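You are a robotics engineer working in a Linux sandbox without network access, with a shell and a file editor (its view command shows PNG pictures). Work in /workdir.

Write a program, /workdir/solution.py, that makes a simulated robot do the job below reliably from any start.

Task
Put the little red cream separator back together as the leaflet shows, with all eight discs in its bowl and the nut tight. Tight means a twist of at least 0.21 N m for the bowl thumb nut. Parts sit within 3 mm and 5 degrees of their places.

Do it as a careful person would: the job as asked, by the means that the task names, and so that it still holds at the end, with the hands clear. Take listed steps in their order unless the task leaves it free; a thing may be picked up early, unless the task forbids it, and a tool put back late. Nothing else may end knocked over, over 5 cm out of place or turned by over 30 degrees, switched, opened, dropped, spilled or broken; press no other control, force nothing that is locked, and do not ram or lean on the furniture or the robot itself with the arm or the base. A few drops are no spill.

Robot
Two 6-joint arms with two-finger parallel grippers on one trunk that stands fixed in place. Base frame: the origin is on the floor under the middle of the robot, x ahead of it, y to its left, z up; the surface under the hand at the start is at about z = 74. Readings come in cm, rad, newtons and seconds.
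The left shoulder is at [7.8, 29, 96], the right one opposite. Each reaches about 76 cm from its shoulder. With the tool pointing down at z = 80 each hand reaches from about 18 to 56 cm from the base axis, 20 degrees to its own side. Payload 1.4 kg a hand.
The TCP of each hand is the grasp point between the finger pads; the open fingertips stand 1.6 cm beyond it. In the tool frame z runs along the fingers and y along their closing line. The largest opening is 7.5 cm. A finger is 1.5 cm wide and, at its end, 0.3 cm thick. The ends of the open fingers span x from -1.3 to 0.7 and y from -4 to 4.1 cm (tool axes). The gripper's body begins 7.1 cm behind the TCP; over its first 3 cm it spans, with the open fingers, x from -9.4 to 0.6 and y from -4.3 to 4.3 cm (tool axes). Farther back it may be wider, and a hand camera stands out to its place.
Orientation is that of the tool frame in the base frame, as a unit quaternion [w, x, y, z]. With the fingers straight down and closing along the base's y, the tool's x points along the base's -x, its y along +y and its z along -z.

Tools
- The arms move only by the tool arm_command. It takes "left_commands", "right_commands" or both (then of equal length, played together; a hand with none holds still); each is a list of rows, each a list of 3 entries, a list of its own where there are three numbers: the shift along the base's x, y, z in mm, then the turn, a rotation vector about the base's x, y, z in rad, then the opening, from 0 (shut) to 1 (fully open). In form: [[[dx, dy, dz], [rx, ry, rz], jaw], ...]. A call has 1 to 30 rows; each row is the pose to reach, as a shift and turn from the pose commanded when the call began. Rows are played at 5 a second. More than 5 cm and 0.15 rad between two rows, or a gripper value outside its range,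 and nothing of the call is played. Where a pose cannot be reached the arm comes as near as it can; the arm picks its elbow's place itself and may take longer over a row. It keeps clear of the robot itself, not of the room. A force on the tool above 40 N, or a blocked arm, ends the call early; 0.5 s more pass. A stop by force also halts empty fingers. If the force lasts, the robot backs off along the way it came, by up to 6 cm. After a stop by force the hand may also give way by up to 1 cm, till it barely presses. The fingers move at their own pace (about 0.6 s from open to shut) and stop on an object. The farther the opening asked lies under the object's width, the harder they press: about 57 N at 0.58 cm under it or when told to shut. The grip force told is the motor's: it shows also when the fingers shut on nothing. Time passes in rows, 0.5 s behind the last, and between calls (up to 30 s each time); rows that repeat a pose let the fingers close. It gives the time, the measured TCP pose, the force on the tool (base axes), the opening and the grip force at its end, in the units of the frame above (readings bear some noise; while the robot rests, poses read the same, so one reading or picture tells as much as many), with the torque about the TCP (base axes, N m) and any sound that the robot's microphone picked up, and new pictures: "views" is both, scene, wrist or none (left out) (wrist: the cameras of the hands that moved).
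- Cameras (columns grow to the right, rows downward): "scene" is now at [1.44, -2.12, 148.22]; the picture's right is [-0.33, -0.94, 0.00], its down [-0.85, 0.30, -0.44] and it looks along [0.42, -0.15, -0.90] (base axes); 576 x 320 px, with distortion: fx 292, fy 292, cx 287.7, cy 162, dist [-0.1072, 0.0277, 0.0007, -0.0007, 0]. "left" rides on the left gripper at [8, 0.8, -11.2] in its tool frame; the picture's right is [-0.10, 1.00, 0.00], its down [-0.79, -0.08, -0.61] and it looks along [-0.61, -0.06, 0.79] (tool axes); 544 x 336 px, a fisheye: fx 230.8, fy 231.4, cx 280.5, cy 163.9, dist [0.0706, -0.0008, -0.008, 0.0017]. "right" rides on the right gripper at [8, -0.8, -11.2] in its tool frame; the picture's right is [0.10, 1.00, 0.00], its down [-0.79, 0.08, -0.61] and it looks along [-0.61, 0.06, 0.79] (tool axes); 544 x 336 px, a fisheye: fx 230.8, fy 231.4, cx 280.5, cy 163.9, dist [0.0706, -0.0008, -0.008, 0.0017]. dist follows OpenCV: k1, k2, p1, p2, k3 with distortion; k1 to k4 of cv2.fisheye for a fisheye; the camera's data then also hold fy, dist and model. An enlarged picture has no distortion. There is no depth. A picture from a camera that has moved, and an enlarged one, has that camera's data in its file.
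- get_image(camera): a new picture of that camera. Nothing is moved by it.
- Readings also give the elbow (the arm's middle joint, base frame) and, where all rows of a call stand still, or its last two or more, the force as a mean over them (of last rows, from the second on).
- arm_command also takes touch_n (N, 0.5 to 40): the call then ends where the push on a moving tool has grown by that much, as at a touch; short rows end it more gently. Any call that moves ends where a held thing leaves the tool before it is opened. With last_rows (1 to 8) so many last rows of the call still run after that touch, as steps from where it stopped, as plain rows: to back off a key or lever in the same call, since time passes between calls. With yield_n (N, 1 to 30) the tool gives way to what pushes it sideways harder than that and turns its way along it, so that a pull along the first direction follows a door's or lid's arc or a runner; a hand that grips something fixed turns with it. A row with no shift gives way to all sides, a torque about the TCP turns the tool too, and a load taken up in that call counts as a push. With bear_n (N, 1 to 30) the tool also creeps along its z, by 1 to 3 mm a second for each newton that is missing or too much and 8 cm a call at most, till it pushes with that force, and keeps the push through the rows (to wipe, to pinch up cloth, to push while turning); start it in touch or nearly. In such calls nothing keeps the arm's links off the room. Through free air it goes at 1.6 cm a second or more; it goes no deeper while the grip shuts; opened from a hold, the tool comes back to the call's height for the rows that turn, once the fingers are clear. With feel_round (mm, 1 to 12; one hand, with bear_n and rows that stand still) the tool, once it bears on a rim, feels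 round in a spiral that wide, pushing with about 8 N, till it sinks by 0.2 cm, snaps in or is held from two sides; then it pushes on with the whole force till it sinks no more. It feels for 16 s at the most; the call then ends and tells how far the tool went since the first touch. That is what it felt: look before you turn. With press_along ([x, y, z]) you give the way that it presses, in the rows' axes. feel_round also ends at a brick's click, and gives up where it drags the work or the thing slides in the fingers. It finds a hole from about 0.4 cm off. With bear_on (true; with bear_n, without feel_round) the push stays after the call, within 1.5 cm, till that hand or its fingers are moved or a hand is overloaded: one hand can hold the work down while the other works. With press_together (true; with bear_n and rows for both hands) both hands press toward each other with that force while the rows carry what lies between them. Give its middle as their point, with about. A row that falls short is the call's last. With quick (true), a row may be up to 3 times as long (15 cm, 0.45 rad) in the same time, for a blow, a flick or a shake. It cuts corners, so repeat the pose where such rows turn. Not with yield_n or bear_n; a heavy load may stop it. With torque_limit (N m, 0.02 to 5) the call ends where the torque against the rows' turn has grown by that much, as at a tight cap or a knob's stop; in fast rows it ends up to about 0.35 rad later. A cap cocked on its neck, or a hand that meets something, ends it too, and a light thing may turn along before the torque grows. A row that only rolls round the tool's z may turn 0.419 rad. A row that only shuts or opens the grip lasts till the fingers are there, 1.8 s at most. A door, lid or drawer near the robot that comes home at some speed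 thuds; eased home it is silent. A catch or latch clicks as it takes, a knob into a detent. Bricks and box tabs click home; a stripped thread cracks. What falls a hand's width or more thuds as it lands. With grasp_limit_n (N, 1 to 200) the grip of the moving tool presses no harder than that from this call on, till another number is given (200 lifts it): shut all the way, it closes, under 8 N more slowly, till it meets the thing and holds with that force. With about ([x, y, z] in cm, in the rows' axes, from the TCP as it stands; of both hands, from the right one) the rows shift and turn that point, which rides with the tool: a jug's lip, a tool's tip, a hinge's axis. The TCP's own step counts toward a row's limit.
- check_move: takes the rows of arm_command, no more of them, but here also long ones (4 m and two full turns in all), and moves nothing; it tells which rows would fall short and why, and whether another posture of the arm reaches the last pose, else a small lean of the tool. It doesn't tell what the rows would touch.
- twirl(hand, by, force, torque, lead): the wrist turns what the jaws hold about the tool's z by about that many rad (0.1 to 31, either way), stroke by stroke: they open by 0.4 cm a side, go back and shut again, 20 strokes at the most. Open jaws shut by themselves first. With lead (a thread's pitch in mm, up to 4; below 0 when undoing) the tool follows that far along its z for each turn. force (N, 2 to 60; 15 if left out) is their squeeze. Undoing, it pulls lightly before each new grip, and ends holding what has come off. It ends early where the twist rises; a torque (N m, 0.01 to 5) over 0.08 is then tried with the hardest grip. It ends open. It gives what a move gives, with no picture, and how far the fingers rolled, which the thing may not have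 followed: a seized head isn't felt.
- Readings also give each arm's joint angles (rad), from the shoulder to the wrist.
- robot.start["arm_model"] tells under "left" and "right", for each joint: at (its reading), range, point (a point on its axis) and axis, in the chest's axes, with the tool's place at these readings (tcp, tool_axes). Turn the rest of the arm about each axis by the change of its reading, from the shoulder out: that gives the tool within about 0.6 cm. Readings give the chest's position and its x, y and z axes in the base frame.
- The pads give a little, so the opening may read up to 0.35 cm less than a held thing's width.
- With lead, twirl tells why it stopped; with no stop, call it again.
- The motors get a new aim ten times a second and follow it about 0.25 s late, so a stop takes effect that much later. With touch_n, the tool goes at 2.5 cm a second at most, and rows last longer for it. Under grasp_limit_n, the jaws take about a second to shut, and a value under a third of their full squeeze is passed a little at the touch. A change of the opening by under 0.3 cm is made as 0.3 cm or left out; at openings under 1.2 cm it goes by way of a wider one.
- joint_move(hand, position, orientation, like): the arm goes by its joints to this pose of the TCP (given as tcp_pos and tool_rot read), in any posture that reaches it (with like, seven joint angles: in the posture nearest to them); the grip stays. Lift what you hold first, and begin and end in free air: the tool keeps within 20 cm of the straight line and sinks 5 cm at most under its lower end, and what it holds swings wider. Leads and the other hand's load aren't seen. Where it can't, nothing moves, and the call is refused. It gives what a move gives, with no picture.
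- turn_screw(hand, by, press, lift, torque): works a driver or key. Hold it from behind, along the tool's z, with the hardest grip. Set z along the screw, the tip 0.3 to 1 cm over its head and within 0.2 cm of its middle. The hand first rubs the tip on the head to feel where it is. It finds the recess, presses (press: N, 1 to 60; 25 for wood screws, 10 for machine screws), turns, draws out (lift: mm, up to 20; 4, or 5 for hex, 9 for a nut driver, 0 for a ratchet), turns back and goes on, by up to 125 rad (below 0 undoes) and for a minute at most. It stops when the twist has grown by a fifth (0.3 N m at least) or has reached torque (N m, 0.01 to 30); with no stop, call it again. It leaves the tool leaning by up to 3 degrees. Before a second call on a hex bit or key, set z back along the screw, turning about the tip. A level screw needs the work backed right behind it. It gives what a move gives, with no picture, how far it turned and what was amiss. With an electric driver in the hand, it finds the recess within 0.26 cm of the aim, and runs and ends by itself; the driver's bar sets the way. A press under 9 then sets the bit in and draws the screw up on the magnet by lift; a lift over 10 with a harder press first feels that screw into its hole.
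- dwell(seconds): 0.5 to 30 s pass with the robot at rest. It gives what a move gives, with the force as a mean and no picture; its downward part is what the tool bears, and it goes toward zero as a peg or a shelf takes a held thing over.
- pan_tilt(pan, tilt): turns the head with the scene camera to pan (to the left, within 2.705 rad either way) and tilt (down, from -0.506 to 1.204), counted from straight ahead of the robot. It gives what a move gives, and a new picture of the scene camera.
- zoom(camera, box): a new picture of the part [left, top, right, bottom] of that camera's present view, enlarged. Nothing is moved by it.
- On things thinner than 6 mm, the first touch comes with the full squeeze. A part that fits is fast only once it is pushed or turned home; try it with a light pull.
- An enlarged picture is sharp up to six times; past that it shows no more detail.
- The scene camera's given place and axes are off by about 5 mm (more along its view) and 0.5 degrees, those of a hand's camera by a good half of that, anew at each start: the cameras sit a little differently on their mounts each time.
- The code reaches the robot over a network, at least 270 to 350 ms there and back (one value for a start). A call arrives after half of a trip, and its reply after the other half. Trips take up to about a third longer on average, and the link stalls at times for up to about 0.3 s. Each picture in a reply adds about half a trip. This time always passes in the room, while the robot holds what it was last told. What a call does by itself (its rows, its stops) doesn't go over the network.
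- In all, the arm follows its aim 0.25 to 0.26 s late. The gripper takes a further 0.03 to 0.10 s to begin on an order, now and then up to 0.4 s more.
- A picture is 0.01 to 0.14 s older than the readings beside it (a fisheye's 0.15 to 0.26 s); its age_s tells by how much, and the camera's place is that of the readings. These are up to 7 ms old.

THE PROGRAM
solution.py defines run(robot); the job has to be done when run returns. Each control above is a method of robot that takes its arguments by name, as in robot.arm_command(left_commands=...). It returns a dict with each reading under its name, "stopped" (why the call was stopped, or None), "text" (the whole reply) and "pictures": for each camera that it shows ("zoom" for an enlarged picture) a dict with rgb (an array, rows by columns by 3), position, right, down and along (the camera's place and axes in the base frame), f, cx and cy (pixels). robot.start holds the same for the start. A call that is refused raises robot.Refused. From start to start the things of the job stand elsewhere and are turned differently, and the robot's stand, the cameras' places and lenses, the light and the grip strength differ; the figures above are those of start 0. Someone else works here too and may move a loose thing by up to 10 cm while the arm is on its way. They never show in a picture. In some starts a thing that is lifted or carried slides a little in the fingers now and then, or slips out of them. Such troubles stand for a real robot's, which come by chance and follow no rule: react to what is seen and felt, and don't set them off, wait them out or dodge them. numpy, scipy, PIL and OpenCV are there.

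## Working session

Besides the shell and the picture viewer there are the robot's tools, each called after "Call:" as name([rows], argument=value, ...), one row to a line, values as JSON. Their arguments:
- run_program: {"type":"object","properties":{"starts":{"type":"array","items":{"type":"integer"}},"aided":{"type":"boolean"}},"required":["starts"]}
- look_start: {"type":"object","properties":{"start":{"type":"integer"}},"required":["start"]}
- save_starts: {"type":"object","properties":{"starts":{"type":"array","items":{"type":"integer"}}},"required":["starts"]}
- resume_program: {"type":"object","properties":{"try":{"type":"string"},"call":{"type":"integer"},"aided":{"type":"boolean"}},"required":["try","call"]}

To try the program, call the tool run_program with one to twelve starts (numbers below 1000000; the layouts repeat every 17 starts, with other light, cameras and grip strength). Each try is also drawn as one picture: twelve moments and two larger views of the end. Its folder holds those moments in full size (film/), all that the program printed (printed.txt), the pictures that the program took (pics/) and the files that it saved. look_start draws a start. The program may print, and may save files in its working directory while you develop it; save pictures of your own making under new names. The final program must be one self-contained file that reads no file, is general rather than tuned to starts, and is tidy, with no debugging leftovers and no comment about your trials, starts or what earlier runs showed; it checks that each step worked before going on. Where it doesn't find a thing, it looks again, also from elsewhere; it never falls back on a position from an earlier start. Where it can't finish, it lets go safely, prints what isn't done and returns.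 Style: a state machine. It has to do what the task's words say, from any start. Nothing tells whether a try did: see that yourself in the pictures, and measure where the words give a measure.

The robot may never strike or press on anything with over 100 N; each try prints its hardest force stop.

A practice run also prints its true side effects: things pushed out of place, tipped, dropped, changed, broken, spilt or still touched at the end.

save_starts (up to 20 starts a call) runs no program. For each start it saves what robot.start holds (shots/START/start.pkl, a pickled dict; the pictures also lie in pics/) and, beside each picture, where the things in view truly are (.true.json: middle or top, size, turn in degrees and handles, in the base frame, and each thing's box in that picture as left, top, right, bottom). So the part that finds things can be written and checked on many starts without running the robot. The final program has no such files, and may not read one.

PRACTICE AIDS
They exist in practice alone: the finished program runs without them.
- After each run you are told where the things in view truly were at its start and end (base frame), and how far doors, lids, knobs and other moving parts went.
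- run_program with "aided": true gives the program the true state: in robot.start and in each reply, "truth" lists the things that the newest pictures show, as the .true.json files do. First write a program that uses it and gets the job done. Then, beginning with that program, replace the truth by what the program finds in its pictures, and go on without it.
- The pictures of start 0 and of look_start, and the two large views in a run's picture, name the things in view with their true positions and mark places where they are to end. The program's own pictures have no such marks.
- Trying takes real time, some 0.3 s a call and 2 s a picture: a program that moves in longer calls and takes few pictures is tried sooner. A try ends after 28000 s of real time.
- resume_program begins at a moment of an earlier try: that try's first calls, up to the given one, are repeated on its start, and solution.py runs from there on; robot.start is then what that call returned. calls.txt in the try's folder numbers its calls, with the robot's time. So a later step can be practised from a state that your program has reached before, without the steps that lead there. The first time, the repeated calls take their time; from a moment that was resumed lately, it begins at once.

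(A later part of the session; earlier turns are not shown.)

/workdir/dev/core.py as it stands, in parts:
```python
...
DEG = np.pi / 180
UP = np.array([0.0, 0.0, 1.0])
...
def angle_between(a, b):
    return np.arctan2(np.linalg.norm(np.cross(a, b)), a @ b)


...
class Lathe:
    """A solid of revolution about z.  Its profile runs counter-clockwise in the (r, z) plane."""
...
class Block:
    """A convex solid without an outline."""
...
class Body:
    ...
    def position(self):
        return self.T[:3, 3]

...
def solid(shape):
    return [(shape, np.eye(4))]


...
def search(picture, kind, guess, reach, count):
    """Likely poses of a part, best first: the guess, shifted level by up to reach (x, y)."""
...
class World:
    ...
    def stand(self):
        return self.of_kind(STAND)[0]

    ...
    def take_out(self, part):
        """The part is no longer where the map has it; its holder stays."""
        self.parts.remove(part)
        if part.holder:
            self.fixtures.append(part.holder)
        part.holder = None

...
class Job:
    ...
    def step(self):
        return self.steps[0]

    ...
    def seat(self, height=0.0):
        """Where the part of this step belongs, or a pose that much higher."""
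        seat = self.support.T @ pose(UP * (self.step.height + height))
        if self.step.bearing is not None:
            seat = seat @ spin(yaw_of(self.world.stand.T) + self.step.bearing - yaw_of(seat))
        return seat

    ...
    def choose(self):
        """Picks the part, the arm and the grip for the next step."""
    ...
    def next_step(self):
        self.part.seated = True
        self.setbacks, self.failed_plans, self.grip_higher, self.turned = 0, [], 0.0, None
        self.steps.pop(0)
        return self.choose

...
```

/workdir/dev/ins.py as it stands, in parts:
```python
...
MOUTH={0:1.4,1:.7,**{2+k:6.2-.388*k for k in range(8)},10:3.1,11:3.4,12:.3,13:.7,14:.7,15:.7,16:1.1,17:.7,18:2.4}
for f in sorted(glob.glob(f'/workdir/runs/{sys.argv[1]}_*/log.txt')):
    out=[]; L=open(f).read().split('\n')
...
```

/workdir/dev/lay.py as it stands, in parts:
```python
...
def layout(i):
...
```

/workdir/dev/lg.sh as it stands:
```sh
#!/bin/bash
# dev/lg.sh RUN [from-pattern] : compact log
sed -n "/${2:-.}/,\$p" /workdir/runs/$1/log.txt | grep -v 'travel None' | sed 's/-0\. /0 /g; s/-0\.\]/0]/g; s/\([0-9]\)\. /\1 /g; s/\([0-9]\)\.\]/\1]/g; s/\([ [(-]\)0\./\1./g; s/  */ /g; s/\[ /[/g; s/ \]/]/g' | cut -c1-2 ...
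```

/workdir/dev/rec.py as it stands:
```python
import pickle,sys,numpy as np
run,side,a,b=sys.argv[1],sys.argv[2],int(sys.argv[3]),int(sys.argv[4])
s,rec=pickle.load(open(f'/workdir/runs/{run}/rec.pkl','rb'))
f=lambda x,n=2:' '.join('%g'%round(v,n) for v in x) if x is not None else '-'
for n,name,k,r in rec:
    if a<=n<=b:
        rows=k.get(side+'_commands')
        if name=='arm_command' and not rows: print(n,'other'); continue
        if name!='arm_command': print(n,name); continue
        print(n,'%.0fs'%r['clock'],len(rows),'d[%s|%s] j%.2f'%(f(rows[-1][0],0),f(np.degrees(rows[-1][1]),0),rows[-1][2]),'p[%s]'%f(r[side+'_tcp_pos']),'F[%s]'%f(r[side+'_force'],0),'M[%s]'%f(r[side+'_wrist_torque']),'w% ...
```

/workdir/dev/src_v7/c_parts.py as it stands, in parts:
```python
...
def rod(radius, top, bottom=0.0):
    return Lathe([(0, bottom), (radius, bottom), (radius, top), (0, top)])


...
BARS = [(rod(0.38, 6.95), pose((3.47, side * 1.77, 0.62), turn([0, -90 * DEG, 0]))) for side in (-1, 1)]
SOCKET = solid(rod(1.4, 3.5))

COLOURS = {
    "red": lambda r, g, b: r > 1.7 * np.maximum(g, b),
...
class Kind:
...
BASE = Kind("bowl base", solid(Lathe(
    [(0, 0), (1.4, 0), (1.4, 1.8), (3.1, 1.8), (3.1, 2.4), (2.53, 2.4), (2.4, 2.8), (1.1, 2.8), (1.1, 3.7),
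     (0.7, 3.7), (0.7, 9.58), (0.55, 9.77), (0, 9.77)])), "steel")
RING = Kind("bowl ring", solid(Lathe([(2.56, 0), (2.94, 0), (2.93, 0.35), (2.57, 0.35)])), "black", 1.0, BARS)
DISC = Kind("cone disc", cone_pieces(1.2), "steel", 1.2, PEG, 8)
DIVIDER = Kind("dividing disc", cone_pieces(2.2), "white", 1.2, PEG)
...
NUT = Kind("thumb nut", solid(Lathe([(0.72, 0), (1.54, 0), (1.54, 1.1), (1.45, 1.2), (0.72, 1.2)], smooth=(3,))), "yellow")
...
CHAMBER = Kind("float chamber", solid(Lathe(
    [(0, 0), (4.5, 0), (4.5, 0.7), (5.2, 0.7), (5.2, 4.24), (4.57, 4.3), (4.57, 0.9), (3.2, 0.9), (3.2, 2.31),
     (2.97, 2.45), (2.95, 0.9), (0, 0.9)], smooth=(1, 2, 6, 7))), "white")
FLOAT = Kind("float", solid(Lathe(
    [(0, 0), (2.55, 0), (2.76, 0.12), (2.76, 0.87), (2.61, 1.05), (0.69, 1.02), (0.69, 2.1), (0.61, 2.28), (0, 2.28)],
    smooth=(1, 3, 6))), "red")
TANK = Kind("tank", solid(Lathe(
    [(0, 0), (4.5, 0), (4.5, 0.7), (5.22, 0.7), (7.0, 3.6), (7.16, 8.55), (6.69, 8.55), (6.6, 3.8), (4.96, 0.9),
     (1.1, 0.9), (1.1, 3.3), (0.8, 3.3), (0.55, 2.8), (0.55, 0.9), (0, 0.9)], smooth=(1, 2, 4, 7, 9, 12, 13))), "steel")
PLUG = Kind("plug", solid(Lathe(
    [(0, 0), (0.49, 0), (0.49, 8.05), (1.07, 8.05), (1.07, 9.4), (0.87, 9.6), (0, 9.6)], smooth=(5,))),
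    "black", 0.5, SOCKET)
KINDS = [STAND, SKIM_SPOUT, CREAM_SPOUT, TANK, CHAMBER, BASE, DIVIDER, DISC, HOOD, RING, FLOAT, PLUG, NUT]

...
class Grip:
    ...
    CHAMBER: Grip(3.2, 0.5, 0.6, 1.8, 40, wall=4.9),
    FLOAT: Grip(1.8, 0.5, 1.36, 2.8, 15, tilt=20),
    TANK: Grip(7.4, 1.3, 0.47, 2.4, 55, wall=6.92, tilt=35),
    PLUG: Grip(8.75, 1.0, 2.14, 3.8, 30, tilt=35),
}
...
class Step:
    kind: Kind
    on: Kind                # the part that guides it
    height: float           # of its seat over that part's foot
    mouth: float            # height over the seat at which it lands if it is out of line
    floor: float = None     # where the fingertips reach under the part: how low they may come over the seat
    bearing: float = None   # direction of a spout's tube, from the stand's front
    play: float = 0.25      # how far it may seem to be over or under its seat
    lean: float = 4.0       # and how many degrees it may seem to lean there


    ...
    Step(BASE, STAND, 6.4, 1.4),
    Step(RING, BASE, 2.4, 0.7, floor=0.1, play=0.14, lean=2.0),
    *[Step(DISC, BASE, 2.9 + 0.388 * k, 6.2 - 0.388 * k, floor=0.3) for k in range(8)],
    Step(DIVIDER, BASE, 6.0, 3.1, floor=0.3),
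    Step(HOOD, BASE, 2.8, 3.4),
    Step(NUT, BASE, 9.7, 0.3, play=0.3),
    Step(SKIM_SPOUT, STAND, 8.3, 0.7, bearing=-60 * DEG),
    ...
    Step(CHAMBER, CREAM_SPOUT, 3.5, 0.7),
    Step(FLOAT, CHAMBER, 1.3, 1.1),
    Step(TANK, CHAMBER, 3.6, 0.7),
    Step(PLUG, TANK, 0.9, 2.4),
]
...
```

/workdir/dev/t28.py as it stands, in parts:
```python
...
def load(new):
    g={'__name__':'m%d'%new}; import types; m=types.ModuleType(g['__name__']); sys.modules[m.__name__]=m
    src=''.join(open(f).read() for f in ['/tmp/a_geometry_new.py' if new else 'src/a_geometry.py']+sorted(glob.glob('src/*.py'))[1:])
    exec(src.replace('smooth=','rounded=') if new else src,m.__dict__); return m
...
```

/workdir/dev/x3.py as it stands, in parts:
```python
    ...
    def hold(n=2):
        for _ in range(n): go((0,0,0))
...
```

View /workdir/dev/out/a.png

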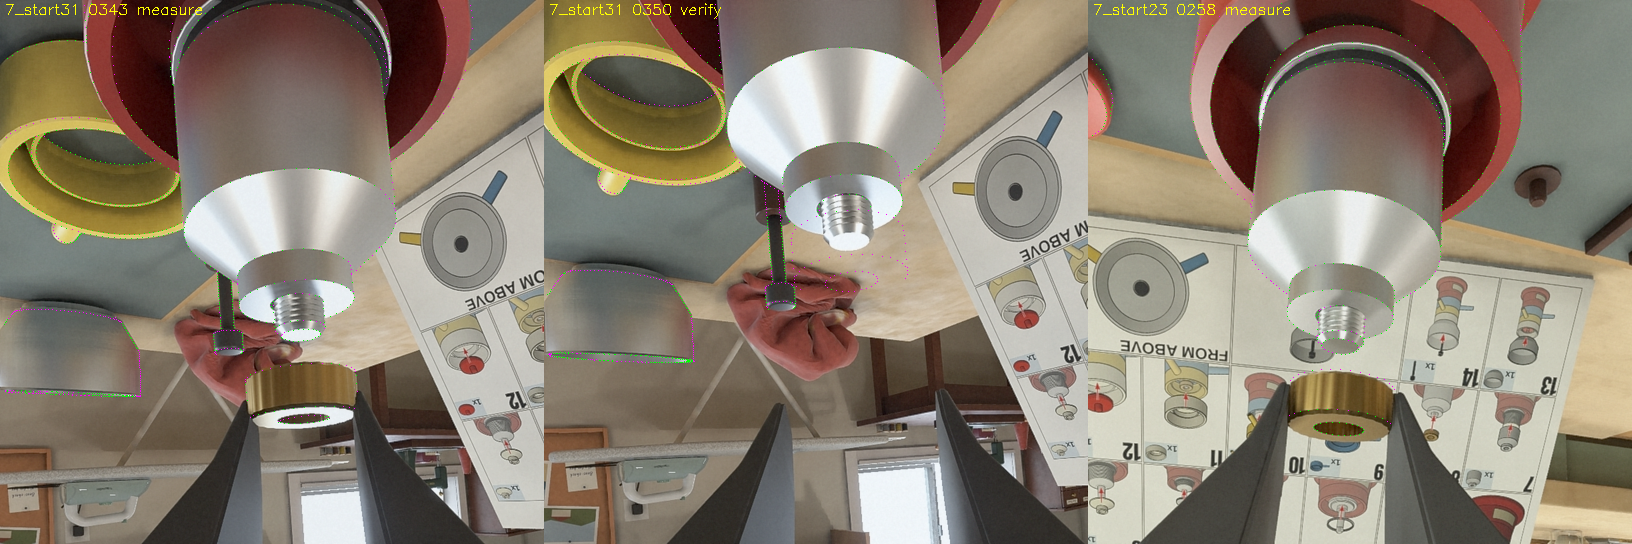

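```bash
cd /workdir/dev; cat > t40.py <<'E'
exec(open('/workdir/dev/lay.py').read())
def f(i):
    job=layout(i); w=job.world; out=[]
    while job.steps:
        st=job.choose()
        p=job.plan; out.append('%s%s%d/%.0f'%(job.step.kind.name.split()[-1][:2],p.arm.side[0].upper(),round(angle_between(p.hold[:3,2],-UP)/DEG),p.cost))
        w.take_out(job.part); job.part.T=job.seat(); w.parts.append(job.part); job.next_step()
    return '%2d %s '%(i,w.stand.position[:2].round())+' '.join(out)
if __name__=='__main__':
    import multiprocessing as mp
    for r in mp.Pool(2).map(f,[0,1,2,3,4,6,8,9,13,14,16]): print(r)
E
time OMP_NUM_THREADS=1 python3 t40.py
```

```text
 0 [ 41. -10.] baL25/1 riL25/3 diL25/1 diL25/1 diL25/1 diL25/1 diL25/1 diL25/1 diL25/1 diL25/2 diL25/1 hoL30/1 nuL25/3 spR10/3 spR15/0 chR15/0 flR20/0 taR35/0 plR40/0
 1 [50. -1.] baL25/1 riL25/4 diL25/1 diL25/1 diL25/1 diL25/1 diL25/1 diL25/1 diL25/1 diL25/1 diL25/1 hoL30/1 nuL25/3 spR30/7 spR25/1 chR25/1 flR30/1 taR35/0 plR55/2
 2 [ 45. -10.] baR30/1 riL30/3 diR15/0 diR10/0 diR15/0 diR10/0 diR30/1 diR20/0 diL30/2 diL30/2 diL30/2 hoL35/2 nuL30/5 spR15/4 spR15/0 chR15/0 flR20/0 taR35/0 plR40/0
 3 [ 40. -18.] baR15/0 riR25/2 diR15/0 diR10/0 diR10/0 diR10/0 diR10/0 diR10/0 diR25/1 diR15/0 diR10/0 hoL40/3 nuR30/4 spR5/4 spR10/0 chR15/0 flR20/0 taR35/0 plR40/0
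 4 [ 46. -10.] baL30/2 riL30/4 diR15/0 diR10/0 diR15/0 diR10/0 diR30/1 diR25/1 diL30/2 diL30/3 diL30/2 hoL35/2 nuL35/5 spR15/4 spR15/0 chR15/0 flR20/0 taR35/0 plR40/0
 6 [ 46. -20.] baR15/0 riR35/4 diR15/0 diR10/0 diR10/0 diR10/0 diR15/0 diR10/0 diR25/1 diR20/0 diR15/0 hoR30/2 nuR35/6 spR10/5 spR15/0 chR15/0 flR20/0 taR35/0 plR40/0
 8 [ 40. -15.] baR10/0 riR30/3 diR15/0 diR10/0 diR10/0 diR10/0 diR15/0 diR10/0 diR30/1 diR20/1 diR10/0 hoL35/2 nuL30/5 spR10/4 spR10/0 chR10/0 flR20/0 taR35/0 plR40/0
 9 [ 41. -20.] baR10/0 riR25/2 diR15/0 diR10/0 diR10/0 diR10/0 diR10/0 diR10/0 diR20/0 diR15/0 diR10/0 hoR40/4 nuR30/4 spR10/3 spR10/0 chR10/0 flR20/0 taR35/0 plR40/0
13 [45. -5.] baL25/1 riL25/3 diL25/1 diL25/1 diL25/1 diL25/1 diL25/1 diL25/1 diL25/1 diL25/1 diL25/1 hoL25/1 nuL25/3 spR20/4 spR15/1 chR20/0 flR20/0 taR35/0 plR45/0
14 [ 51. -15.] baR25/1 riL45/12 diR15/0 diR15/0 diR15/0 diR15/0 diR30/1 diR20/0 diR45/5 diR35/2 diR30/1 hoR50/7 nuL45/11 spR15/6 spR20/1 chR20/0 flR25/0 taR35/0 plR45/0
16 [51. -5.] baL35/2 riL35/6 diR20/1 diR20/1 diR30/2 diR25/1 diL35/2 diL35/2 diL35/2 diL35/2 diL35/2 hoL35/2 nuL35/5 spR25/6 spR25/1 chR25/1 flR30/0 taR35/0 plR50/1
real	1m31.982s
user	2m45.640s
sys	0m1.044s
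```

```bash
cd /workdir; for f in runs/02[0-7]_*/log.txt; do n=$(grep -c "lifted" $f); echo -n "$(echo $f | cut -d/ -f2):$n "; done; echo; grep -B3 -A2 "left the tool\|has left\|slid" runs/02[0-7]_*/log.txt | cut -c6-210 | sed 's/\/log.txt//' | head -70
```

```text
020_start0:5 020_start13:16 020_start4:16 020_start9:6 022_start0:4 022_start11:3 022_start14:15 022_start3:7 022_start4:8 023_start0:0 024_start0:4 024_start11:4 024_start14:6 024_start16:13 024_start3:2 024_start4:6 024_start6:6 024_start9:4 027_start17:7 027_start18:6 027_start19:6 027_start20:5 027_start21:13 027_start23:19 027_start25:19 027_start26:6 027_start27:20 027_start30:13 027_start31:15 027_start33:6 
024_start0-  [192 556s] twist 18 -0.05 0.04 0.16 [ 0.01 -0.26 -0.09] [-0.6 -0.7  1.5] 0.01 -0.01 -0.07 F[2. 0. 3.] g10
024_start0-  [195 564s] verify fit(0.55/87 [-0.03  0.05 -0.09] [-0.3 -0.2 -0. ]) [ 0.01 -0.05 -0.8 ] [ 1.6 -0.5  0. ] base[ 41.  -10.   86.2] t0 y-133.0 hood[ 41.1 -10.1  87.1] t0 y-100.0
024_start0-  [197 569s] closed 2.83 0.00 -0.02 0.02 F[-2. -1. -0.] g14
024_start0:   [198] STOP stopped in row 22 (right hand): the held thing left the tool; the commanded pose is now the measured one
024_start0--> recover
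024_start0-  [198 576s] setback keeps slipping out of the fingers

024_start16-  [138 360s] measure fit(0.22/332 [ 0.05 -0.06 -0.04] [-0.2 -0.1 -0. ]) fit(0.63/65 [-0.15 -0.1   0.02] [ 0.  -0.1 -0. ])
024_start16-  [138 360s] setback is not held fit for its seat
024_start16--> put_back
024_start16:   [139] STOP stopped in row 30 (right hand): the held thing left the tool; the commanded pose is now the measured one
024_start16--> recover
024_start16-  [139 368s] setback keeps slipping out of the fingers

024_start3-   BLOCKED lead [-0.49 -0.16 -0.37] [-0.2  1.2  0.2]
024_start3--> back_off
024_start3-  [49 128s] setback can't be reached
024_start3:   [51] STOP stopped in row 7 (right hand): the held thing left the tool; the commanded pose is now the measured one
024_start3--> recover
024_start3-  [51 133s] setback keeps slipping out of the fingers

024_start9-  [170 509s] twist 18 0.02 -0.02 0.12 [ 0.04 -0.27 -0.15] [-0.1 -0.2  1.3] -0.03 0.16 -0.09 F[2. 1. 2.] g15
024_start9-  [173 518s] verify fit(0.63/80 [-0.01  0.02 -0.07] [-0.3 -0.2 -0. ]) [ 0.1  -0.24 -0.65] [-1.3 -0.6 -0. ] base[ 41.1 -20.1  86.2] t1 y-115.0 hood[ 41.1 -20.1  87.1] t1 y-19.0
024_start9-  [175 522s] closed 2.86 0.03 -0.09 0.04 F[-1.  0. -0.] g16
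024_start9:   [176] STOP stopped in row 23 (right hand): the held thing left the tool; the commanded pose is now the measured one
024_start9--> recover
024_start9-  [176 529s] setback keeps slipping out of the fingers

027_start21-  [281 722s] closed 2.83 F[-0. -0.  0.] g21
027_start21-  [282 724s] lifted 2.83 F[-2. -0. -3.] g21
027_start21-   [283] SOUND heard: thud, thud
027_start21:   [283] STOP stopped in row 11 (left hand): the held thing left the tool; the commanded pose is now the measured one
027_start21--> recover
027_start21-  [283 728s] setback keeps slipping out of the fingers

027_start30-  [466 1195s] probe 70 [ 0.68  0.29 -0.08] [ 1.1 -1.6  2.3] -0.04 -0.09 0.35 2.75 54.40 1.30 0.60 1.20 -0.28
027_start30-  [467 1197s] probe 75 [ 0.69  0.24 -0.08] [ 0.5 -1.9  2.3] -0.08 -0.10 0.37 2.75 54.00 -0.80 -1.30 0.00 -0.30
027_start30-  [468 1199s] probe 80 [ 0.76  0.26 -0.06] [ 0.8 -2.   1.8] -0.02 0.09 0.27 2.73 53.90 2.90 0.70 2.40 -0.12
027_start30:   [469] STOP stopped in row 1 (right hand): the held thing left the tool; the commanded pose is now the measured one
027_start30--> recover
027_start30-  [469 1200s] setback keeps slipping out of the fingers

027_start30-   [478] STOP stopped in row 18 (right hand): the torque grew by the amount asked; the commanded pose is now the measured one
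027_start30-  [478 1222s] twist 3 2.75 -0.01 -0.05 0.01 [ 0.03  0.14 -0.27] [ 0.5 -0.7  4.1] F[0. 0. 0.] g54
027_start30-  [483 1232s] closed 3.00 0.10 -0.09 0.01 F[-4. -2. -0.] g53
027_start30:   [485] STOP stopped in row 10 (right hand): the held thing left the tool; the commanded pose is now the measured one
027_start30--> recover
027_start30-  [485 1246s] setback keeps slipping out of the fingers

027_start30-  [489 1254s] turns 6.61 0.85
027_start30--> tighten
027_start30-  [491 1259s] closed 2.81 0.04 -0.10 0.08 F[-1.  0.  0.] g54
027_start30:   [493] STOP stopped in row 6 (right hand): the held thing left the tool; the commanded pose is now the measured one
027_start30--> recover
027_start30-  [493 1268s] setback keeps slipping out of the fingers

027_start30-  [497 1276s] turns 6.61 0.88
027_start30--> tighten
027_start30-  [500 1284s] closed 2.78 -0.05 -0.01 -0.03 F[-2.  0.  0.] g54
027_start30:   [502] STOP stopped in row 5 (right hand): the held thing left the tool; the commanded pose is now the measured one
027_start30--> recover
027_start30-  [502 1294s] setback keeps slipping out of the fingers

027_start30-   [510] STOP stopped in row 5 (right hand): the torque grew by the amount asked; the commanded pose is now the measured one
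027_start30-  [510 1312s] twist 0 2.75 0.04 -0.03 -0.04 [-0.29 -0.09  0.09] [ 0.6 -0.3 -3.7] F[-1.  0. -1.] g54
027_start30-  [514 1318s] closed 2.81 0.04 -0.08 -0.14 F[-4. -2.  0.] g54
027_start30:   [515] STOP stopped in row 21 (right hand): the held thing left the tool; the commanded pose is now the measured one
027_start30--> recover
027_start30-  [515 1325s] setback keeps slipping out of the fingers
```

```bash
cd /workdir; ls runs/027_start21 | grep -v "^p0\|^s0"; head -c 1500 runs/027_start21/printed.txt; echo; grep -n "" runs/027_start21/calls.txt | tail -32 | head -14 | cut -c1-200; python3 - <<'E'
import pickle
s,rec=pickle.load(open('/workdir/runs/027_start21/rec.pkl','rb'))
for n,name,a,r in rec:
    if r.get('stopped') and 'left the tool' in r['stopped']: print(n,len(a.get('left_commands',[])),r['text'][:900]); print(rec[n-2][3]['clock'],r['clock'],rec[n-2][3]['left_tcp_pos'])
E
```

```text
calls.txt
film
film.png
log.txt
pics
printed.txt
rec.pkl
solution.py
Stopped: the thumb nut is not found.  Not done: thumb nut, skim milk spout, cream spout, float chamber, float, tank, plug
FAILURE the thumb nut is not found | step 12 setbacks 5 real 3468 s

277:277 715.2 s arm_command
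278:278 715.5 s zoom
279:279 717.9 s arm_command
280:280 719.4 s arm_command
281:281 721.5 s arm_command
282:282 723.6 s arm_command
283:283 727.5 s arm_command
284:284 729.0 s arm_command
285:285 731.2 s arm_command
286:286 736.0 s arm_command
287:287 736.3 s zoom
288:288 737.5 s zoom
289:289 739.4 s zoom
290:290 741.2 s zoom
283 24 clock: 727.5
left_tcp_pos: [50.99, 9.24, 94.22]
left_tool_rot: [0.259, 0.192, 0.945, -0.061]
left_force: [-6.1, 3.1, -2.2]
left_wrist_torque: [-0.02, -0.07, -0.07]
left_width: 0.0
left_grip_force: 42.7
left_joint angles: [0.429, 0.552, 0.0, 1.312, 0.738, 1.569, 0.028]
left_elbow: [20.42, 23.39, 118.5]
right_tcp_pos: [11.64, -53.94, 104.33]
right_tool_rot: [0.116, 0.609, 0.775, -0.125]
right_force: [0.8, 1.9, -1.0]
right_wrist_torque: [0.05, -0.01, -0.03]
right_width: 6.19
right_grip_force: 0.0
right_joint angles: [-1.3, -0.211, 0.0, 1.756, 1.26, 1.635, 0.023]
right_elbow: [5.09, -26.6, 121.8]
left joints allow a turn about the tool's z of: [2.094, -2.094]
chest position: [-0.0, -0.01, 96.01]
chest axes: [[1.0, 0.0, 0.0], [0.0, 1.0, 0.0], [0.0, 0.0, 1.0]]
head pan, tilt: [-0.152, 1.002]
heard: thud, thud
stopped in row 11 (left hand): the held thing left the tool; the commanded pose is no
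723.6 727.5 [45.87, 22.74, 79.36]
```

```bash
cd /workdir; for s in 23 25 27; do dev/lg.sh 027_start$s "brace" | sed -n '1,/step 13/p' | grep -v "tower fit" | tail -17 | cut -c1-150; echo; done
```

```text
 [364 950s] verify .70 .00 [.02 0 -.8] [.4 -.3 0] base[46.1 -20.1 86.2] t0 y111.0 hood[46.1 -20.2 87.1] t1 y-144.0
 [364 950s] turns 5.64 .80
-> screw
 [366 955s] closed 2.98 -.02 .04 .00 F[2 0 1] g27
 [367] STOP stopped in row 23 (right hand): the torque grew by the amount asked; the commanded pose is now the measured one
 [367 965s] twist 14 2.82 -.05 .06 -.14 [.36 -.34 -.16] [-.9 -1.2 -4.5] F[1 1 0] g25
-> reach_nut
 [373 976s] verify .69 .00 [.02 0 -.85] [.5 -.1 0] base[46.1 -20.1 86.2] t0 y111.0 hood[46.1 -20.2 87.1] t0 y-144.0
 [373 976s] turns 6.03 .85
-> tighten
 [375 981s] closed 2.91 -.06 -.04 -.02 F[-2 1 0] g55
 [376] STOP stopped in row 18 (right hand): the torque grew by the amount asked; the commanded pose is now the measured one
 [376 988s] twist 3 2.75 -.04 -.01 -.10 [.18 .2 -.02] [0 -.4 1.3] F[0 0 -1] g55
 [381 998s] closed 2.94 .00 .04 -.02 F[1 0 0] g55
 [382] STOP stopped in row 4 (right hand): the torque grew by the amount asked; the commanded pose is now the measured one
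 [382 1000s] twist 0 2.94 -.02 .03 -.14 [.03 0 -.11] [.1 -.4 -1.7] F[-1 -1 1] g54
== step 13 skim milk spout right cost 4.4 tilt 10 at [32.64 -35.25 74.9]

 [414 1092s] twist 18 2.81 .02 .02 .08 [.23 -.39 -.08] [.1 -.4 .2] F[-1 -2 2] g26
 [418 1104s] closed 2.81 -.01 .07 -.03 F[2 1 1] g21
 [419 1112s] twist 18 2.81 -.01 -.12 .05 [.21 -.38 -.11] [.2 -.5 .3] F[-6 -4 0] g21
 [425 1128s] closed 2.83 .01 -.01 .03 F[0 0 0] g21
 [426] STOP stopped in row 26 (right hand): the torque grew by the amount asked; the commanded pose is now the measured one
 [426 1139s] twist 17 2.82 -.06 .04 -.08 [.19 -.36 -.36] [-.1 -.5 2.9] F[2 1 1] g27
-> reach_nut
 [432 1152s] verify .67 .00 [.06 -.09 -.72] [.6 -.1 0] base[40.4 -14.8 86.2] t0 y68.0 hood[40.5 -14.9 87.1] t0 y152.0
 [432 1152s] turns 5.97 .72
-> tighten
 [436 1162s] closed 2.95 .00 -.03 .01 F[0 0 0] g54
 [437] STOP stopped in row 23 (right hand): the torque grew by the amount asked; the commanded pose is now the measured one
 [437 1172s] twist 4 2.95 .06 -.02 -.08 [.17 -.2 -.15] [.1 -.6 2.2] F[-2 0 0] g54
 [441 1179s] closed 2.98 .01 .00 .00 F[0 1 -1] g54
 [442] STOP stopped in row 4 (right hand): the torque grew by the amount asked; the commanded pose is now the measured one
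 [442 1181s] twist 0 2.98 .00 -.03 -.10 [-.06 0 -.1] [.1 -.4 -1.4] F[0 1 -1] g54
== step 13 skim milk spout right cost 3.8 tilt 10 at [28.44 -30.76 74.89]

 [390 997s] twist 18 2.82 -.09 .09 .06 [-.06 -.03 -.18] [-.2 -.3 1.1] F[-3 -2 2] g22
 [394 1008s] closed 2.82 .07 -.03 .06 F[-1 -1 0] g22
 [395 1015s] twist 18 2.82 -.06 .16 .06 [-.1 -.15 -.08] [-.6 -.4 1.2] F[0 -1 3] g22
 [399 1027s] closed 2.82 -.02 .04 -.03 F[0 0 0] g22
 [400] STOP stopped in row 23 (right hand): the torque grew by the amount asked; the commanded pose is now the measured one
 [400 1036s] twist 15 2.82 -.04 .06 -.08 [.07 -.27 -.26] [-.5 -.8 3.1] F[0 -1 0] g22
-> reach_nut
 [413 1056s] verify .60 .00 [.06 -.06 -.81] [1 -.3 0] base[41.1 -15.2 86.2] t1 y-115.0 hood[41.1 -15.3 87.1] t1 y-40.0
 [413 1056s] turns 5.92 .81
-> tighten
 [416 1063s] closed 2.92 -.04 .06 .00 F[1 1 0] g58
 [417] STOP stopped in row 29 (right hand): the torque grew by the amount asked; the commanded pose is now the measured one
 [417 1074s] twist 5 2.76 -.01 .03 -.03 [.23 .18 -.15] [.4 -.4 2.5] F[-2 0 0] g58
 [421 1082s] closed 2.80 -.02 .04 .00 F[0 0 1] g58
 [422] STOP stopped in row 5 (right hand): the torque grew by the amount asked; the commanded pose is now the measured one
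 [422 1084s] twist 0 2.78 -.06 .02 -.08 [-.06 -.02 -.12] [0 -.2 -3.3] F[2 2 1] g58
== step 13 skim milk spout right cost 3.3 tilt 5 at [28.64 -30.46 74.9]
```

```bash
cd /workdir; python3 dev/rec.py 027_start30 right 473 516 | cut -c1-130; dev/lg.sh 027_start25 "brace" | head -24 | cut -c1-170
```

```text
473 zoom
474 dwell
475 zoom
476 1214s 11 d[-0 -1 -39|0 1 0] j0.57 p[45.58 -5.03 92.11] F[1 1 -1] M[-0.05 0.01 0] w4.24 q[0.53 0.77 0.97 1.32 1.22 -1.4]  
477 1216s 2 d[0 -0 0|-0 -0 -0] j0.00 p[45.35 -5.13 92.06] F[0 -0 0] M[-0.05 -0.04 -0.03] w3.00 q[0.53 0.77 0.98 1.32 1.22 -1.39]  
478 1222s 30 d[-5 1 -3|1 2 -54] j0.00 p[45.31 -4.77 92.03] F[0 0 0] M[-0.01 -0.05 0.01] w2.75 q[0.54 0.66 1.18 1.06 1.28 -0.92] st
479 1224s 2 d[-0 0 0|-0 0 -0] j0.57 p[45.29 -4.73 92.03] F[-0 -0 -0] M[0 0 0.05] w4.27 q[0.54 0.66 1.18 1.06 1.28 -0.92]  
480 1226s 10 d[6 -3 5|-0 -0 26] j0.57 p[45.96 -5.14 92.6] F[-5 -2 -1] M[0.02 -0.03 -0.06] w4.27 q[0.52 0.78 0.95 1.33 1.21 -1.4]  
481 1227s 1 d[-4 3 -3|-1 0 0] j0.57 p[45.7 -4.96 92.15] F[3 1 2] M[0.01 0.05 0] w4.27 q[0.52 0.78 0.96 1.32 1.21 -1.4]  
482 1230s 10 d[-1 1 1|-0 -0 0] j0.57 p[45.46 -4.73 92.07] F[2 1 1] M[-0.05 0.03 0] w4.27 q[0.53 0.78 0.97 1.32 1.21 -1.4]  
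483 1232s 2 d[-0 -0 0|0 0 0] j0.00 p[45.34 -4.77 92.06] F[-4 -2 -0] M[0.1 -0.09 0.01] w3.00 q[0.53 0.78 0.96 1.33 1.21 -1.4]  
484 1242s 30 d[-4 -1 -3|0 1 -54] j0.00 p[45.19 -4.74 92.05] F[3 1 0] M[-0.1 0 0.73] w2.83 q[0.56 0.61 1.26 0.94 1.41 -0.49]  
485 1246s 30 d[-2 4 -0|1 1 -57] j0.00 p[46.4 -3.7 92.85] F[0 1 -0] M[0.02 -0.02 0.01] w0.00 q[0.57 0.59 1.28 0.83 1.52 -0.12] stop
486 1247s 2 d[-0 -0 0|0 -0 0] j0.57 p[46.27 -3.75 92.81] F[0 0 0] M[0.02 0.02 -0.04] w4.35 q[0.57 0.59 1.28 0.83 1.52 -0.12]  
487 1250s 8 d[-2 -0 37|-0 -0 1] j0.57 p[45.98 -3.86 96.14] F[-2 -1 -1] M[0.03 -0.02 0.01] w4.35 q[0.57 0.59 1.15 0.98 1.52 -0.13] 
488 1254s 15 d[-5 -10 -3|-5 -0 70] j0.57 p[45.5 -4.75 96.26] F[-5 -2 -2] M[0.03 0 -0.03] w4.35 q[0.54 0.79 0.78 1.48 1.24 -1.39]  
489 zoom
490 1258s 10 d[1 -3 -40|1 1 -0] j0.57 p[45.51 -5.09 92.15] F[3 2 1] M[0 0.01 -0.01] w4.35 q[0.52 0.77 0.98 1.32 1.22 -1.4]  
491 1259s 2 d[0 0 -0|-0 0 0] j0.00 p[45.31 -5.13 92.12] F[-1 0 0] M[0.04 -0.1 0.08] w2.81 q[0.52 0.77 0.98 1.33 1.21 -1.41]  
492 1266s 30 d[-5 2 -4|0 2 -54] j0.00 p[45.53 -4.41 92.11] F[2 1 1] M[-0.1 -0.18 0.42] w2.75 q[0.56 0.62 1.25 0.92 1.4 -0.47]  
493 1268s 30 d[-2 3 -0|0 2 -57] j0.00 p[46.52 -3.76 92.65] F[0 -0 1] M[0.03 -0.04 0.01] w0.00 q[0.56 0.6 1.26 0.85 1.47 -0.24] sto
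494 1270s 2 d[0 0 0|0 0 0] j0.57 p[46.4 -3.9 92.6] F[0 1 -0] M[0.03 0 0.03] w4.24 q[0.56 0.6 1.26 0.85 1.47 -0.24]  
495 1273s 8 d[2 -0 36|1 1 -0] j0.57 p[46.52 -4 96.29] F[-3 -2 -2] M[0.02 -0.05 -0.02] w4.24 q[0.55 0.61 1.1 1.01 1.45 -0.24]  
496 1276s 14 d[-10 -10 -5|-5 -2 64] j0.57 p[45.54 -4.87 95.85] F[-10 -6 -4] M[0.02 -0.05 -0.01] w4.24 q[0.53 0.78 0.8 1.46 1.23 -1
497 zoom
498 1280s 9 d[0 -2 -36|0 1 -0] j0.57 p[45.52 -5.02 92.04] F[9 4 2] M[-0.04 0.05 0.01] w4.24 q[0.52 0.77 0.98 1.31 1.21 -1.4]  
499 1283s 9 d[-0 0 3|0 -0 0] j0.57 p[45.63 -5.14 92.33] F[-0 0 1] M[-0.03 0.03 -0.04] w4.24 q[0.52 0.76 0.98 1.32 1.21 -1.4]  
500 1284s 2 d[-0 -0 0|-0 0 -0] j0.00 p[45.33 -5.3 92.3] F[-2 0 0] M[-0.05 -0.01 -0.03] w2.78 q[0.52 0.76 0.98 1.33 1.21 -1.4]  
501 1292s 30 d[-6 2 -5|0 2 -53] j0.00 p[45.51 -4.28 92.32] F[4 2 1] M[-0.03 -0.07 0.35] w2.75 q[0.56 0.61 1.26 0.91 1.4 -0.47]  
502 1294s 30 d[-2 3 -0|1 2 -57] j0.00 p[46.52 -3.77 92.78] F[1 0 -0] M[0 -0.02 -0.02] w0.00 q[0.56 0.6 1.27 0.84 1.45 -0.29] stopp
503 1295s 2 d[0 -0 0|0 0 -0] j0.57 p[46.28 -3.92 92.69] F[-2 -0 0] M[0.01 0.02 -0.03] w4.32 q[0.56 0.6 1.27 0.86 1.45 -0.29]  
504 1298s 8 d[-1 1 36|0 1 0] j0.57 p[46.18 -3.9 96.07] F[-0 -1 -2] M[0.01 -0.08 0] w4.32 q[0.56 0.6 1.13 0.99 1.44 -0.3]  
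505 1302s 14 d[-7 -10 -2|-5 -1 60] j0.57 p[45.47 -4.77 96.15] F[-3 -1 -2] M[-0.03 -0.01 -0.01] w4.32 q[0.54 0.79 0.78 1.47 1.23 -1
506 zoom
507 1306s 10 d[1 -3 -38|0 1 -0] j0.57 p[45.48 -5.11 91.9] F[-6 -4 -2] M[-0.03 -0.04 -0.04] w4.32 q[0.53 0.77 0.98 1.32 1.22 -1.4] 
508 1308s 9 d[1 0 4|0 -1 0] j0.57 p[45.61 -5.01 92.43] F[3 1 1] M[-0.03 0.03 -0.01] w4.32 q[0.53 0.77 0.96 1.32 1.22 -1.4]  
509 1310s 2 d[-0 0 0|-0 -0 -0] j0.00 p[45.3 -5.1 92.41] F[1 1 0] M[-0.03 -0.01 -0.17] w2.78 q[0.52 0.76 0.98 1.32 1.21 -1.39]  
510 1312s 30 d[-6 1 -6|1 2 -54] j0.00 p[45.19 -5.02 92.4] F[-1 0 -1] M[0.04 -0.03 -0.04] w2.75 q[0.53 0.72 1.05 1.26 1.22 -1.33] s
511 1314s 2 d[0 0 0|0 0 0] j0.57 p[45.18 -5.01 92.38] F[-1 -0 -0] M[0.03 -0.01 0.01] w4.27 q[0.53 0.72 1.05 1.25 1.22 -1.33]  
512 1315s 4 d[5 2 2|0 -0 3] j0.57 p[45.67 -4.85 92.65] F[-2 -2 -1] M[-0.01 -0.02 0.01] w4.27 q[0.52 0.76 0.98 1.31 1.2 -1.4]  
513 1316s 1 d[-2 -0 -4|-1 0 1] j0.57 p[45.57 -4.89 92.46] F[4 2 1] M[0.04 0 0.05] w4.27 q[0.53 0.76 0.98 1.31 1.21 -1.4]  
514 1318s 2 d[-0 -0 0|0 0 0] j0.00 p[45.25 -4.99 92.38] F[-4 -2 0] M[0.04 -0.08 -0.14] w2.81 q[0.53 0.76 0.97 1.33 1.22 -1.39]  
515 1325s 30 d[-6 -0 -7|0 1 -54] j0.00 p[45.42 -3.4 92.61] F[-2 -0 -2] M[0.03 0.01 -0.02] w0.00 q[0.56 0.64 1.19 0.99 1.29 -0.77] 
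516 1326s 2 d[0 0 0|-0 0 0] j0.57 p[45.43 -3.45 92.6] F[0 1 1] M[-0.02 0.02 0.02] w4.32 q[0.56 0.64 1.2 0.99 1.29 -0.77]  
-> brace
 [331 820s] brace left 85.00
 [339 841s] hover fit(.81/145 [-.11 -.1 .09] [.1 .5 .1]) fit(.79/171 [-.07 .07 -.02] [-.9 0 -.1]) base[40.3 -14.7 86.2] t0 y79.0 hood[40.4 -14.7 87.1] t0 y150.0
 [350 854s] hover fit(.71/61 [0 .11 -.05] [-.1 .1 0]) fit(.64/102 [.01 -.09 -.01] [-.2 0 0]) base[40.3 -14.7 86.2] t0 y79.0 hood[40.4 -14.7 87.1] t0 y150.0
 [352 858s] at grip [-.01 .05 -.16] [.3 .1 .2]
 [353 860s] closed 5.79 [0 .02 -.18] [.3 0 .1] F[-1 1 0] g26
 [354 862s] descend [.11 -.1 -.21] [-1.1 -.9 .2] F[-4 6 6] g26
 [354 862s] stroke right 19 15.00
-> reach_nut
 [357 870s] tower fit(.69/237 [-.2 -.02 0] [0 -.2 -.3]) fit(.87/73 [.01 -.05 0] [0 0 0]) fit(.52/153 [.04 -.07 .04] [.2 -.2 0])
 [357 870s] verify .60 .00 [.01 -.03 .06] [.5 .2 0] base[40.3 -14.7 86.2] t0 y79.0 hood[40.4 -14.8 87.2] t2 y151.0
 [357 870s] turns .00 -.06
-> screw
 [359 875s] closed 2.96 -.01 -.01 -.08 F[0 0 0] g26
 [360 885s] twist 18 2.83 .01 -.03 .08 [.02 -.07 -.16] [-.1 -.2 .7] F[-6 -4 0] g26
 [364 897s] closed 2.83 -.04 -.04 -.01 F[-1 0 -1] g21
 [365 908s] twist 18 2.83 -.08 .09 .05 [.12 -.24 -.1] [.3 -.2 .3] F[4 2 4] g21
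 [369 919s] closed 2.83 -.03 .01 -.01 F[1 1 2] g21
 [370 928s] twist 18 2.83 .03 .16 .08 [.1 -.28 -.09] [.1 -.5 .3] F[-1 -2 1] g21
 [374 939s] closed 2.83 -.01 .01 -.02 F[1 0 1] g21
 [375 947s] twist 18 2.83 .02 .06 .04 [.11 -.21 -.1] [.1 -.1 .6] F[-1 -2 1] g20
-> reach_nut
 [379 958s] tower fit(.68/232 [-.13 -.1 -.01] [0 -.2 -.2]) fit(.52/73 [.02 .03 0] [.1 0 0]) fit(.28/148 [.02 -.02 -.01] [.2 -.1 0])
 [379 958s] verify .65 .00 [.06 -.14 -.22] [1 .4 0] base[40.4 -14.8 86.2] t0 y76.0 hood[40.5 -14.9 87.2] t2 y151.0
```

```bash
cd /workdir
python3 - <<'E'
import re
def sub(f,a,b,n=1):
    p='/workdir/dev/src/'+f; s=open(p).read(); assert s.count(a)==n,(f,a,s.count(a)); open(p,'w').write(s.replace(a,b))
f='c_parts.py'
sub(f,'''    [(0, 0), (2.55, 0), (2.76, 0.12), (2.76, 0.87), (2.61, 1.05), (0.69, 1.02), (0.69, 2.1), (0.61, 2.28), (0, 2.28)],
''','''    [(0, 0), (2.4, 0), (2.76, 0.33), (2.76, 1.07), (2.62, 1.22), (0.69, 1.2), (0.69, 2.3), (0.59, 2.48), (0, 2.48)],
''')
sub(f,'''    [(0, 0), (4.5, 0), (4.5, 0.7), (5.22, 0.7), (7.0, 3.6), (7.16, 8.55), (6.69, 8.55), (6.6, 3.8), (4.96, 0.9),
     (1.1, 0.9), (1.1, 3.3), (0.8, 3.3), (0.55, 2.8), (0.55, 0.9), (0, 0.9)], smooth=(1, 2, 4, 7, 9, 12, 13))), "steel")
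PLUG = Kind("plug", solid(Lathe(
    [(0, 0), (0.49, 0), (0.49, 8.05), (1.07, 8.05), (1.07, 9.4), (0.87, 9.6), (0, 9.6)], smooth=(5,))),
    "black", 0.5, SOCKET)
''','''    [(0, 0), (4.5, 0), (4.5, 0.7), (5.02, 0.7), (6.87, 3.75), (6.87, 8.4), (7.05, 8.7), (6.59, 8.7), (6.55, 3.9),
     (4.91, 1.1), (1.17, 1.1), (1.17, 3.4), (0.81, 3.4), (0.55, 3.0), (0.55, 1.1), (0, 1.1)],
    smooth=(1, 2, 4, 5, 8, 10, 13, 14))), "steel")
PLUG = Kind("plug", solid(Lathe(
    [(0, 0), (0.24, 0), (0.5, 0.38), (0.5, 8.29), (1.1, 8.29), (1.1, 9.64), (0.88, 9.8), (0, 9.8)], smooth=(2, 5))),
    "black", 0.0, SOCKET)
''')
sub(f,"FLOAT: Grip(1.8,","FLOAT: Grip(2.0,")
sub(f,"wall=6.92","wall=6.82")
sub(f,"PLUG: Grip(8.75, 1.0, 2.14,","PLUG: Grip(8.95, 1.0, 2.2,")
sub(f,'''    floor: float = None     # where the fingertips reach under the part: how low they may come over the seat
''','''    drop: float = 0.0       # height over the seat at which the fingers let go of it, to slide the rest of the way
    push: float = 0.5       # if they don't: how far the soft arm is told to press on
''')
sub(f,'''    Step(RING, BASE, 2.4, 0.7, floor=0.1, play=0.14, lean=2.0),
    *[Step(DISC, BASE, 2.9 + 0.388 * k, 6.2 - 0.388 * k, floor=0.3) for k in range(8)],
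    Step(DIVIDER, BASE, 6.0, 3.1, floor=0.3),
''','''    Step(RING, BASE, 2.4, 0.7, drop=0.1, play=0.14, lean=2.0),
    *[Step(DISC, BASE, 2.9 + 0.388 * k, 6.2 - 0.388 * k, drop=5.25 - 0.388 * k) for k in range(8)],
    Step(DIVIDER, BASE, 6.0, 3.1, drop=2.15),
''')
sub(f,"Step(NUT, BASE, 9.7, 0.3, play=0.3)","Step(NUT, BASE, 9.7, 0.3, push=0.2, play=0.3)")
sub(f,"Step(FLOAT, CHAMBER, 1.3, 1.1)","Step(FLOAT, CHAMBER, 0.9, 1.4)")
sub(f,"Step(PLUG, TANK, 0.9, 2.4)","Step(PLUG, TANK, 1.1, 2.3)")
sub(f,'''SOCKET = solid(rod(1.4, 3.5))
''','''SOCKET = solid(rod(1.4, 3.5))
LEAFLET = solid(Block([(-19.5 - back - z / 5, y, z) for back in (0, 8) for y in (-20, 20) for z in (-1, 29)]))
''')
E
grep -n "descend [0-9]" runs/027_*/log.txt | python3 -c "
import sys,re,numpy as np
D=[]
for l in sys.stdin:
    m=re.search(r'descend ([\d.]+) \[([^\]]*)\]',l); v=np.array(m[2].split(),float); h=float(m[1])
    if any(abs(h-(5.1-.388*k))<.011 for k in range(8)): D.append((v[2]-h,np.hypot(*v[:2])))
D=np.array(D); print(len(D),np.percentile(D[:,0],[0,5,25,50,75,90,95,100]).round(2),np.percentile(D[:,1],[50,75,90,95,100]).round(2))"; head -8 runs/027_start25/calls.txt; sed -n 9,20p runs/027_start25/calls.txt | tr '\n' ';'
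```

```text
111 [-0.19 -0.12  0.02  0.1   0.22  0.42  0.51  1.01] [0.06 0.08 0.11 0.15 0.98]
1 4.4 s arm_command
2 9.1 s arm_command
3 10.6 s pan_tilt
4 11.4 s zoom
5 12.2 s zoom
6 12.7 s zoom
7 29.0 s zoom
8 34.8 s arm_command
9 35.1 s zoom;10 35.9 s get_image;11 40.4 s arm_command;12 40.8 s get_image;13 47.7 s arm_command;14 48.2 s zoom;15 50.4 s arm_command;16 52.9 s arm_command;17 55.2 s arm_command;18 57.5 s arm_command;19 59.4 s arm_command;20 61.9 s arm_command;
```

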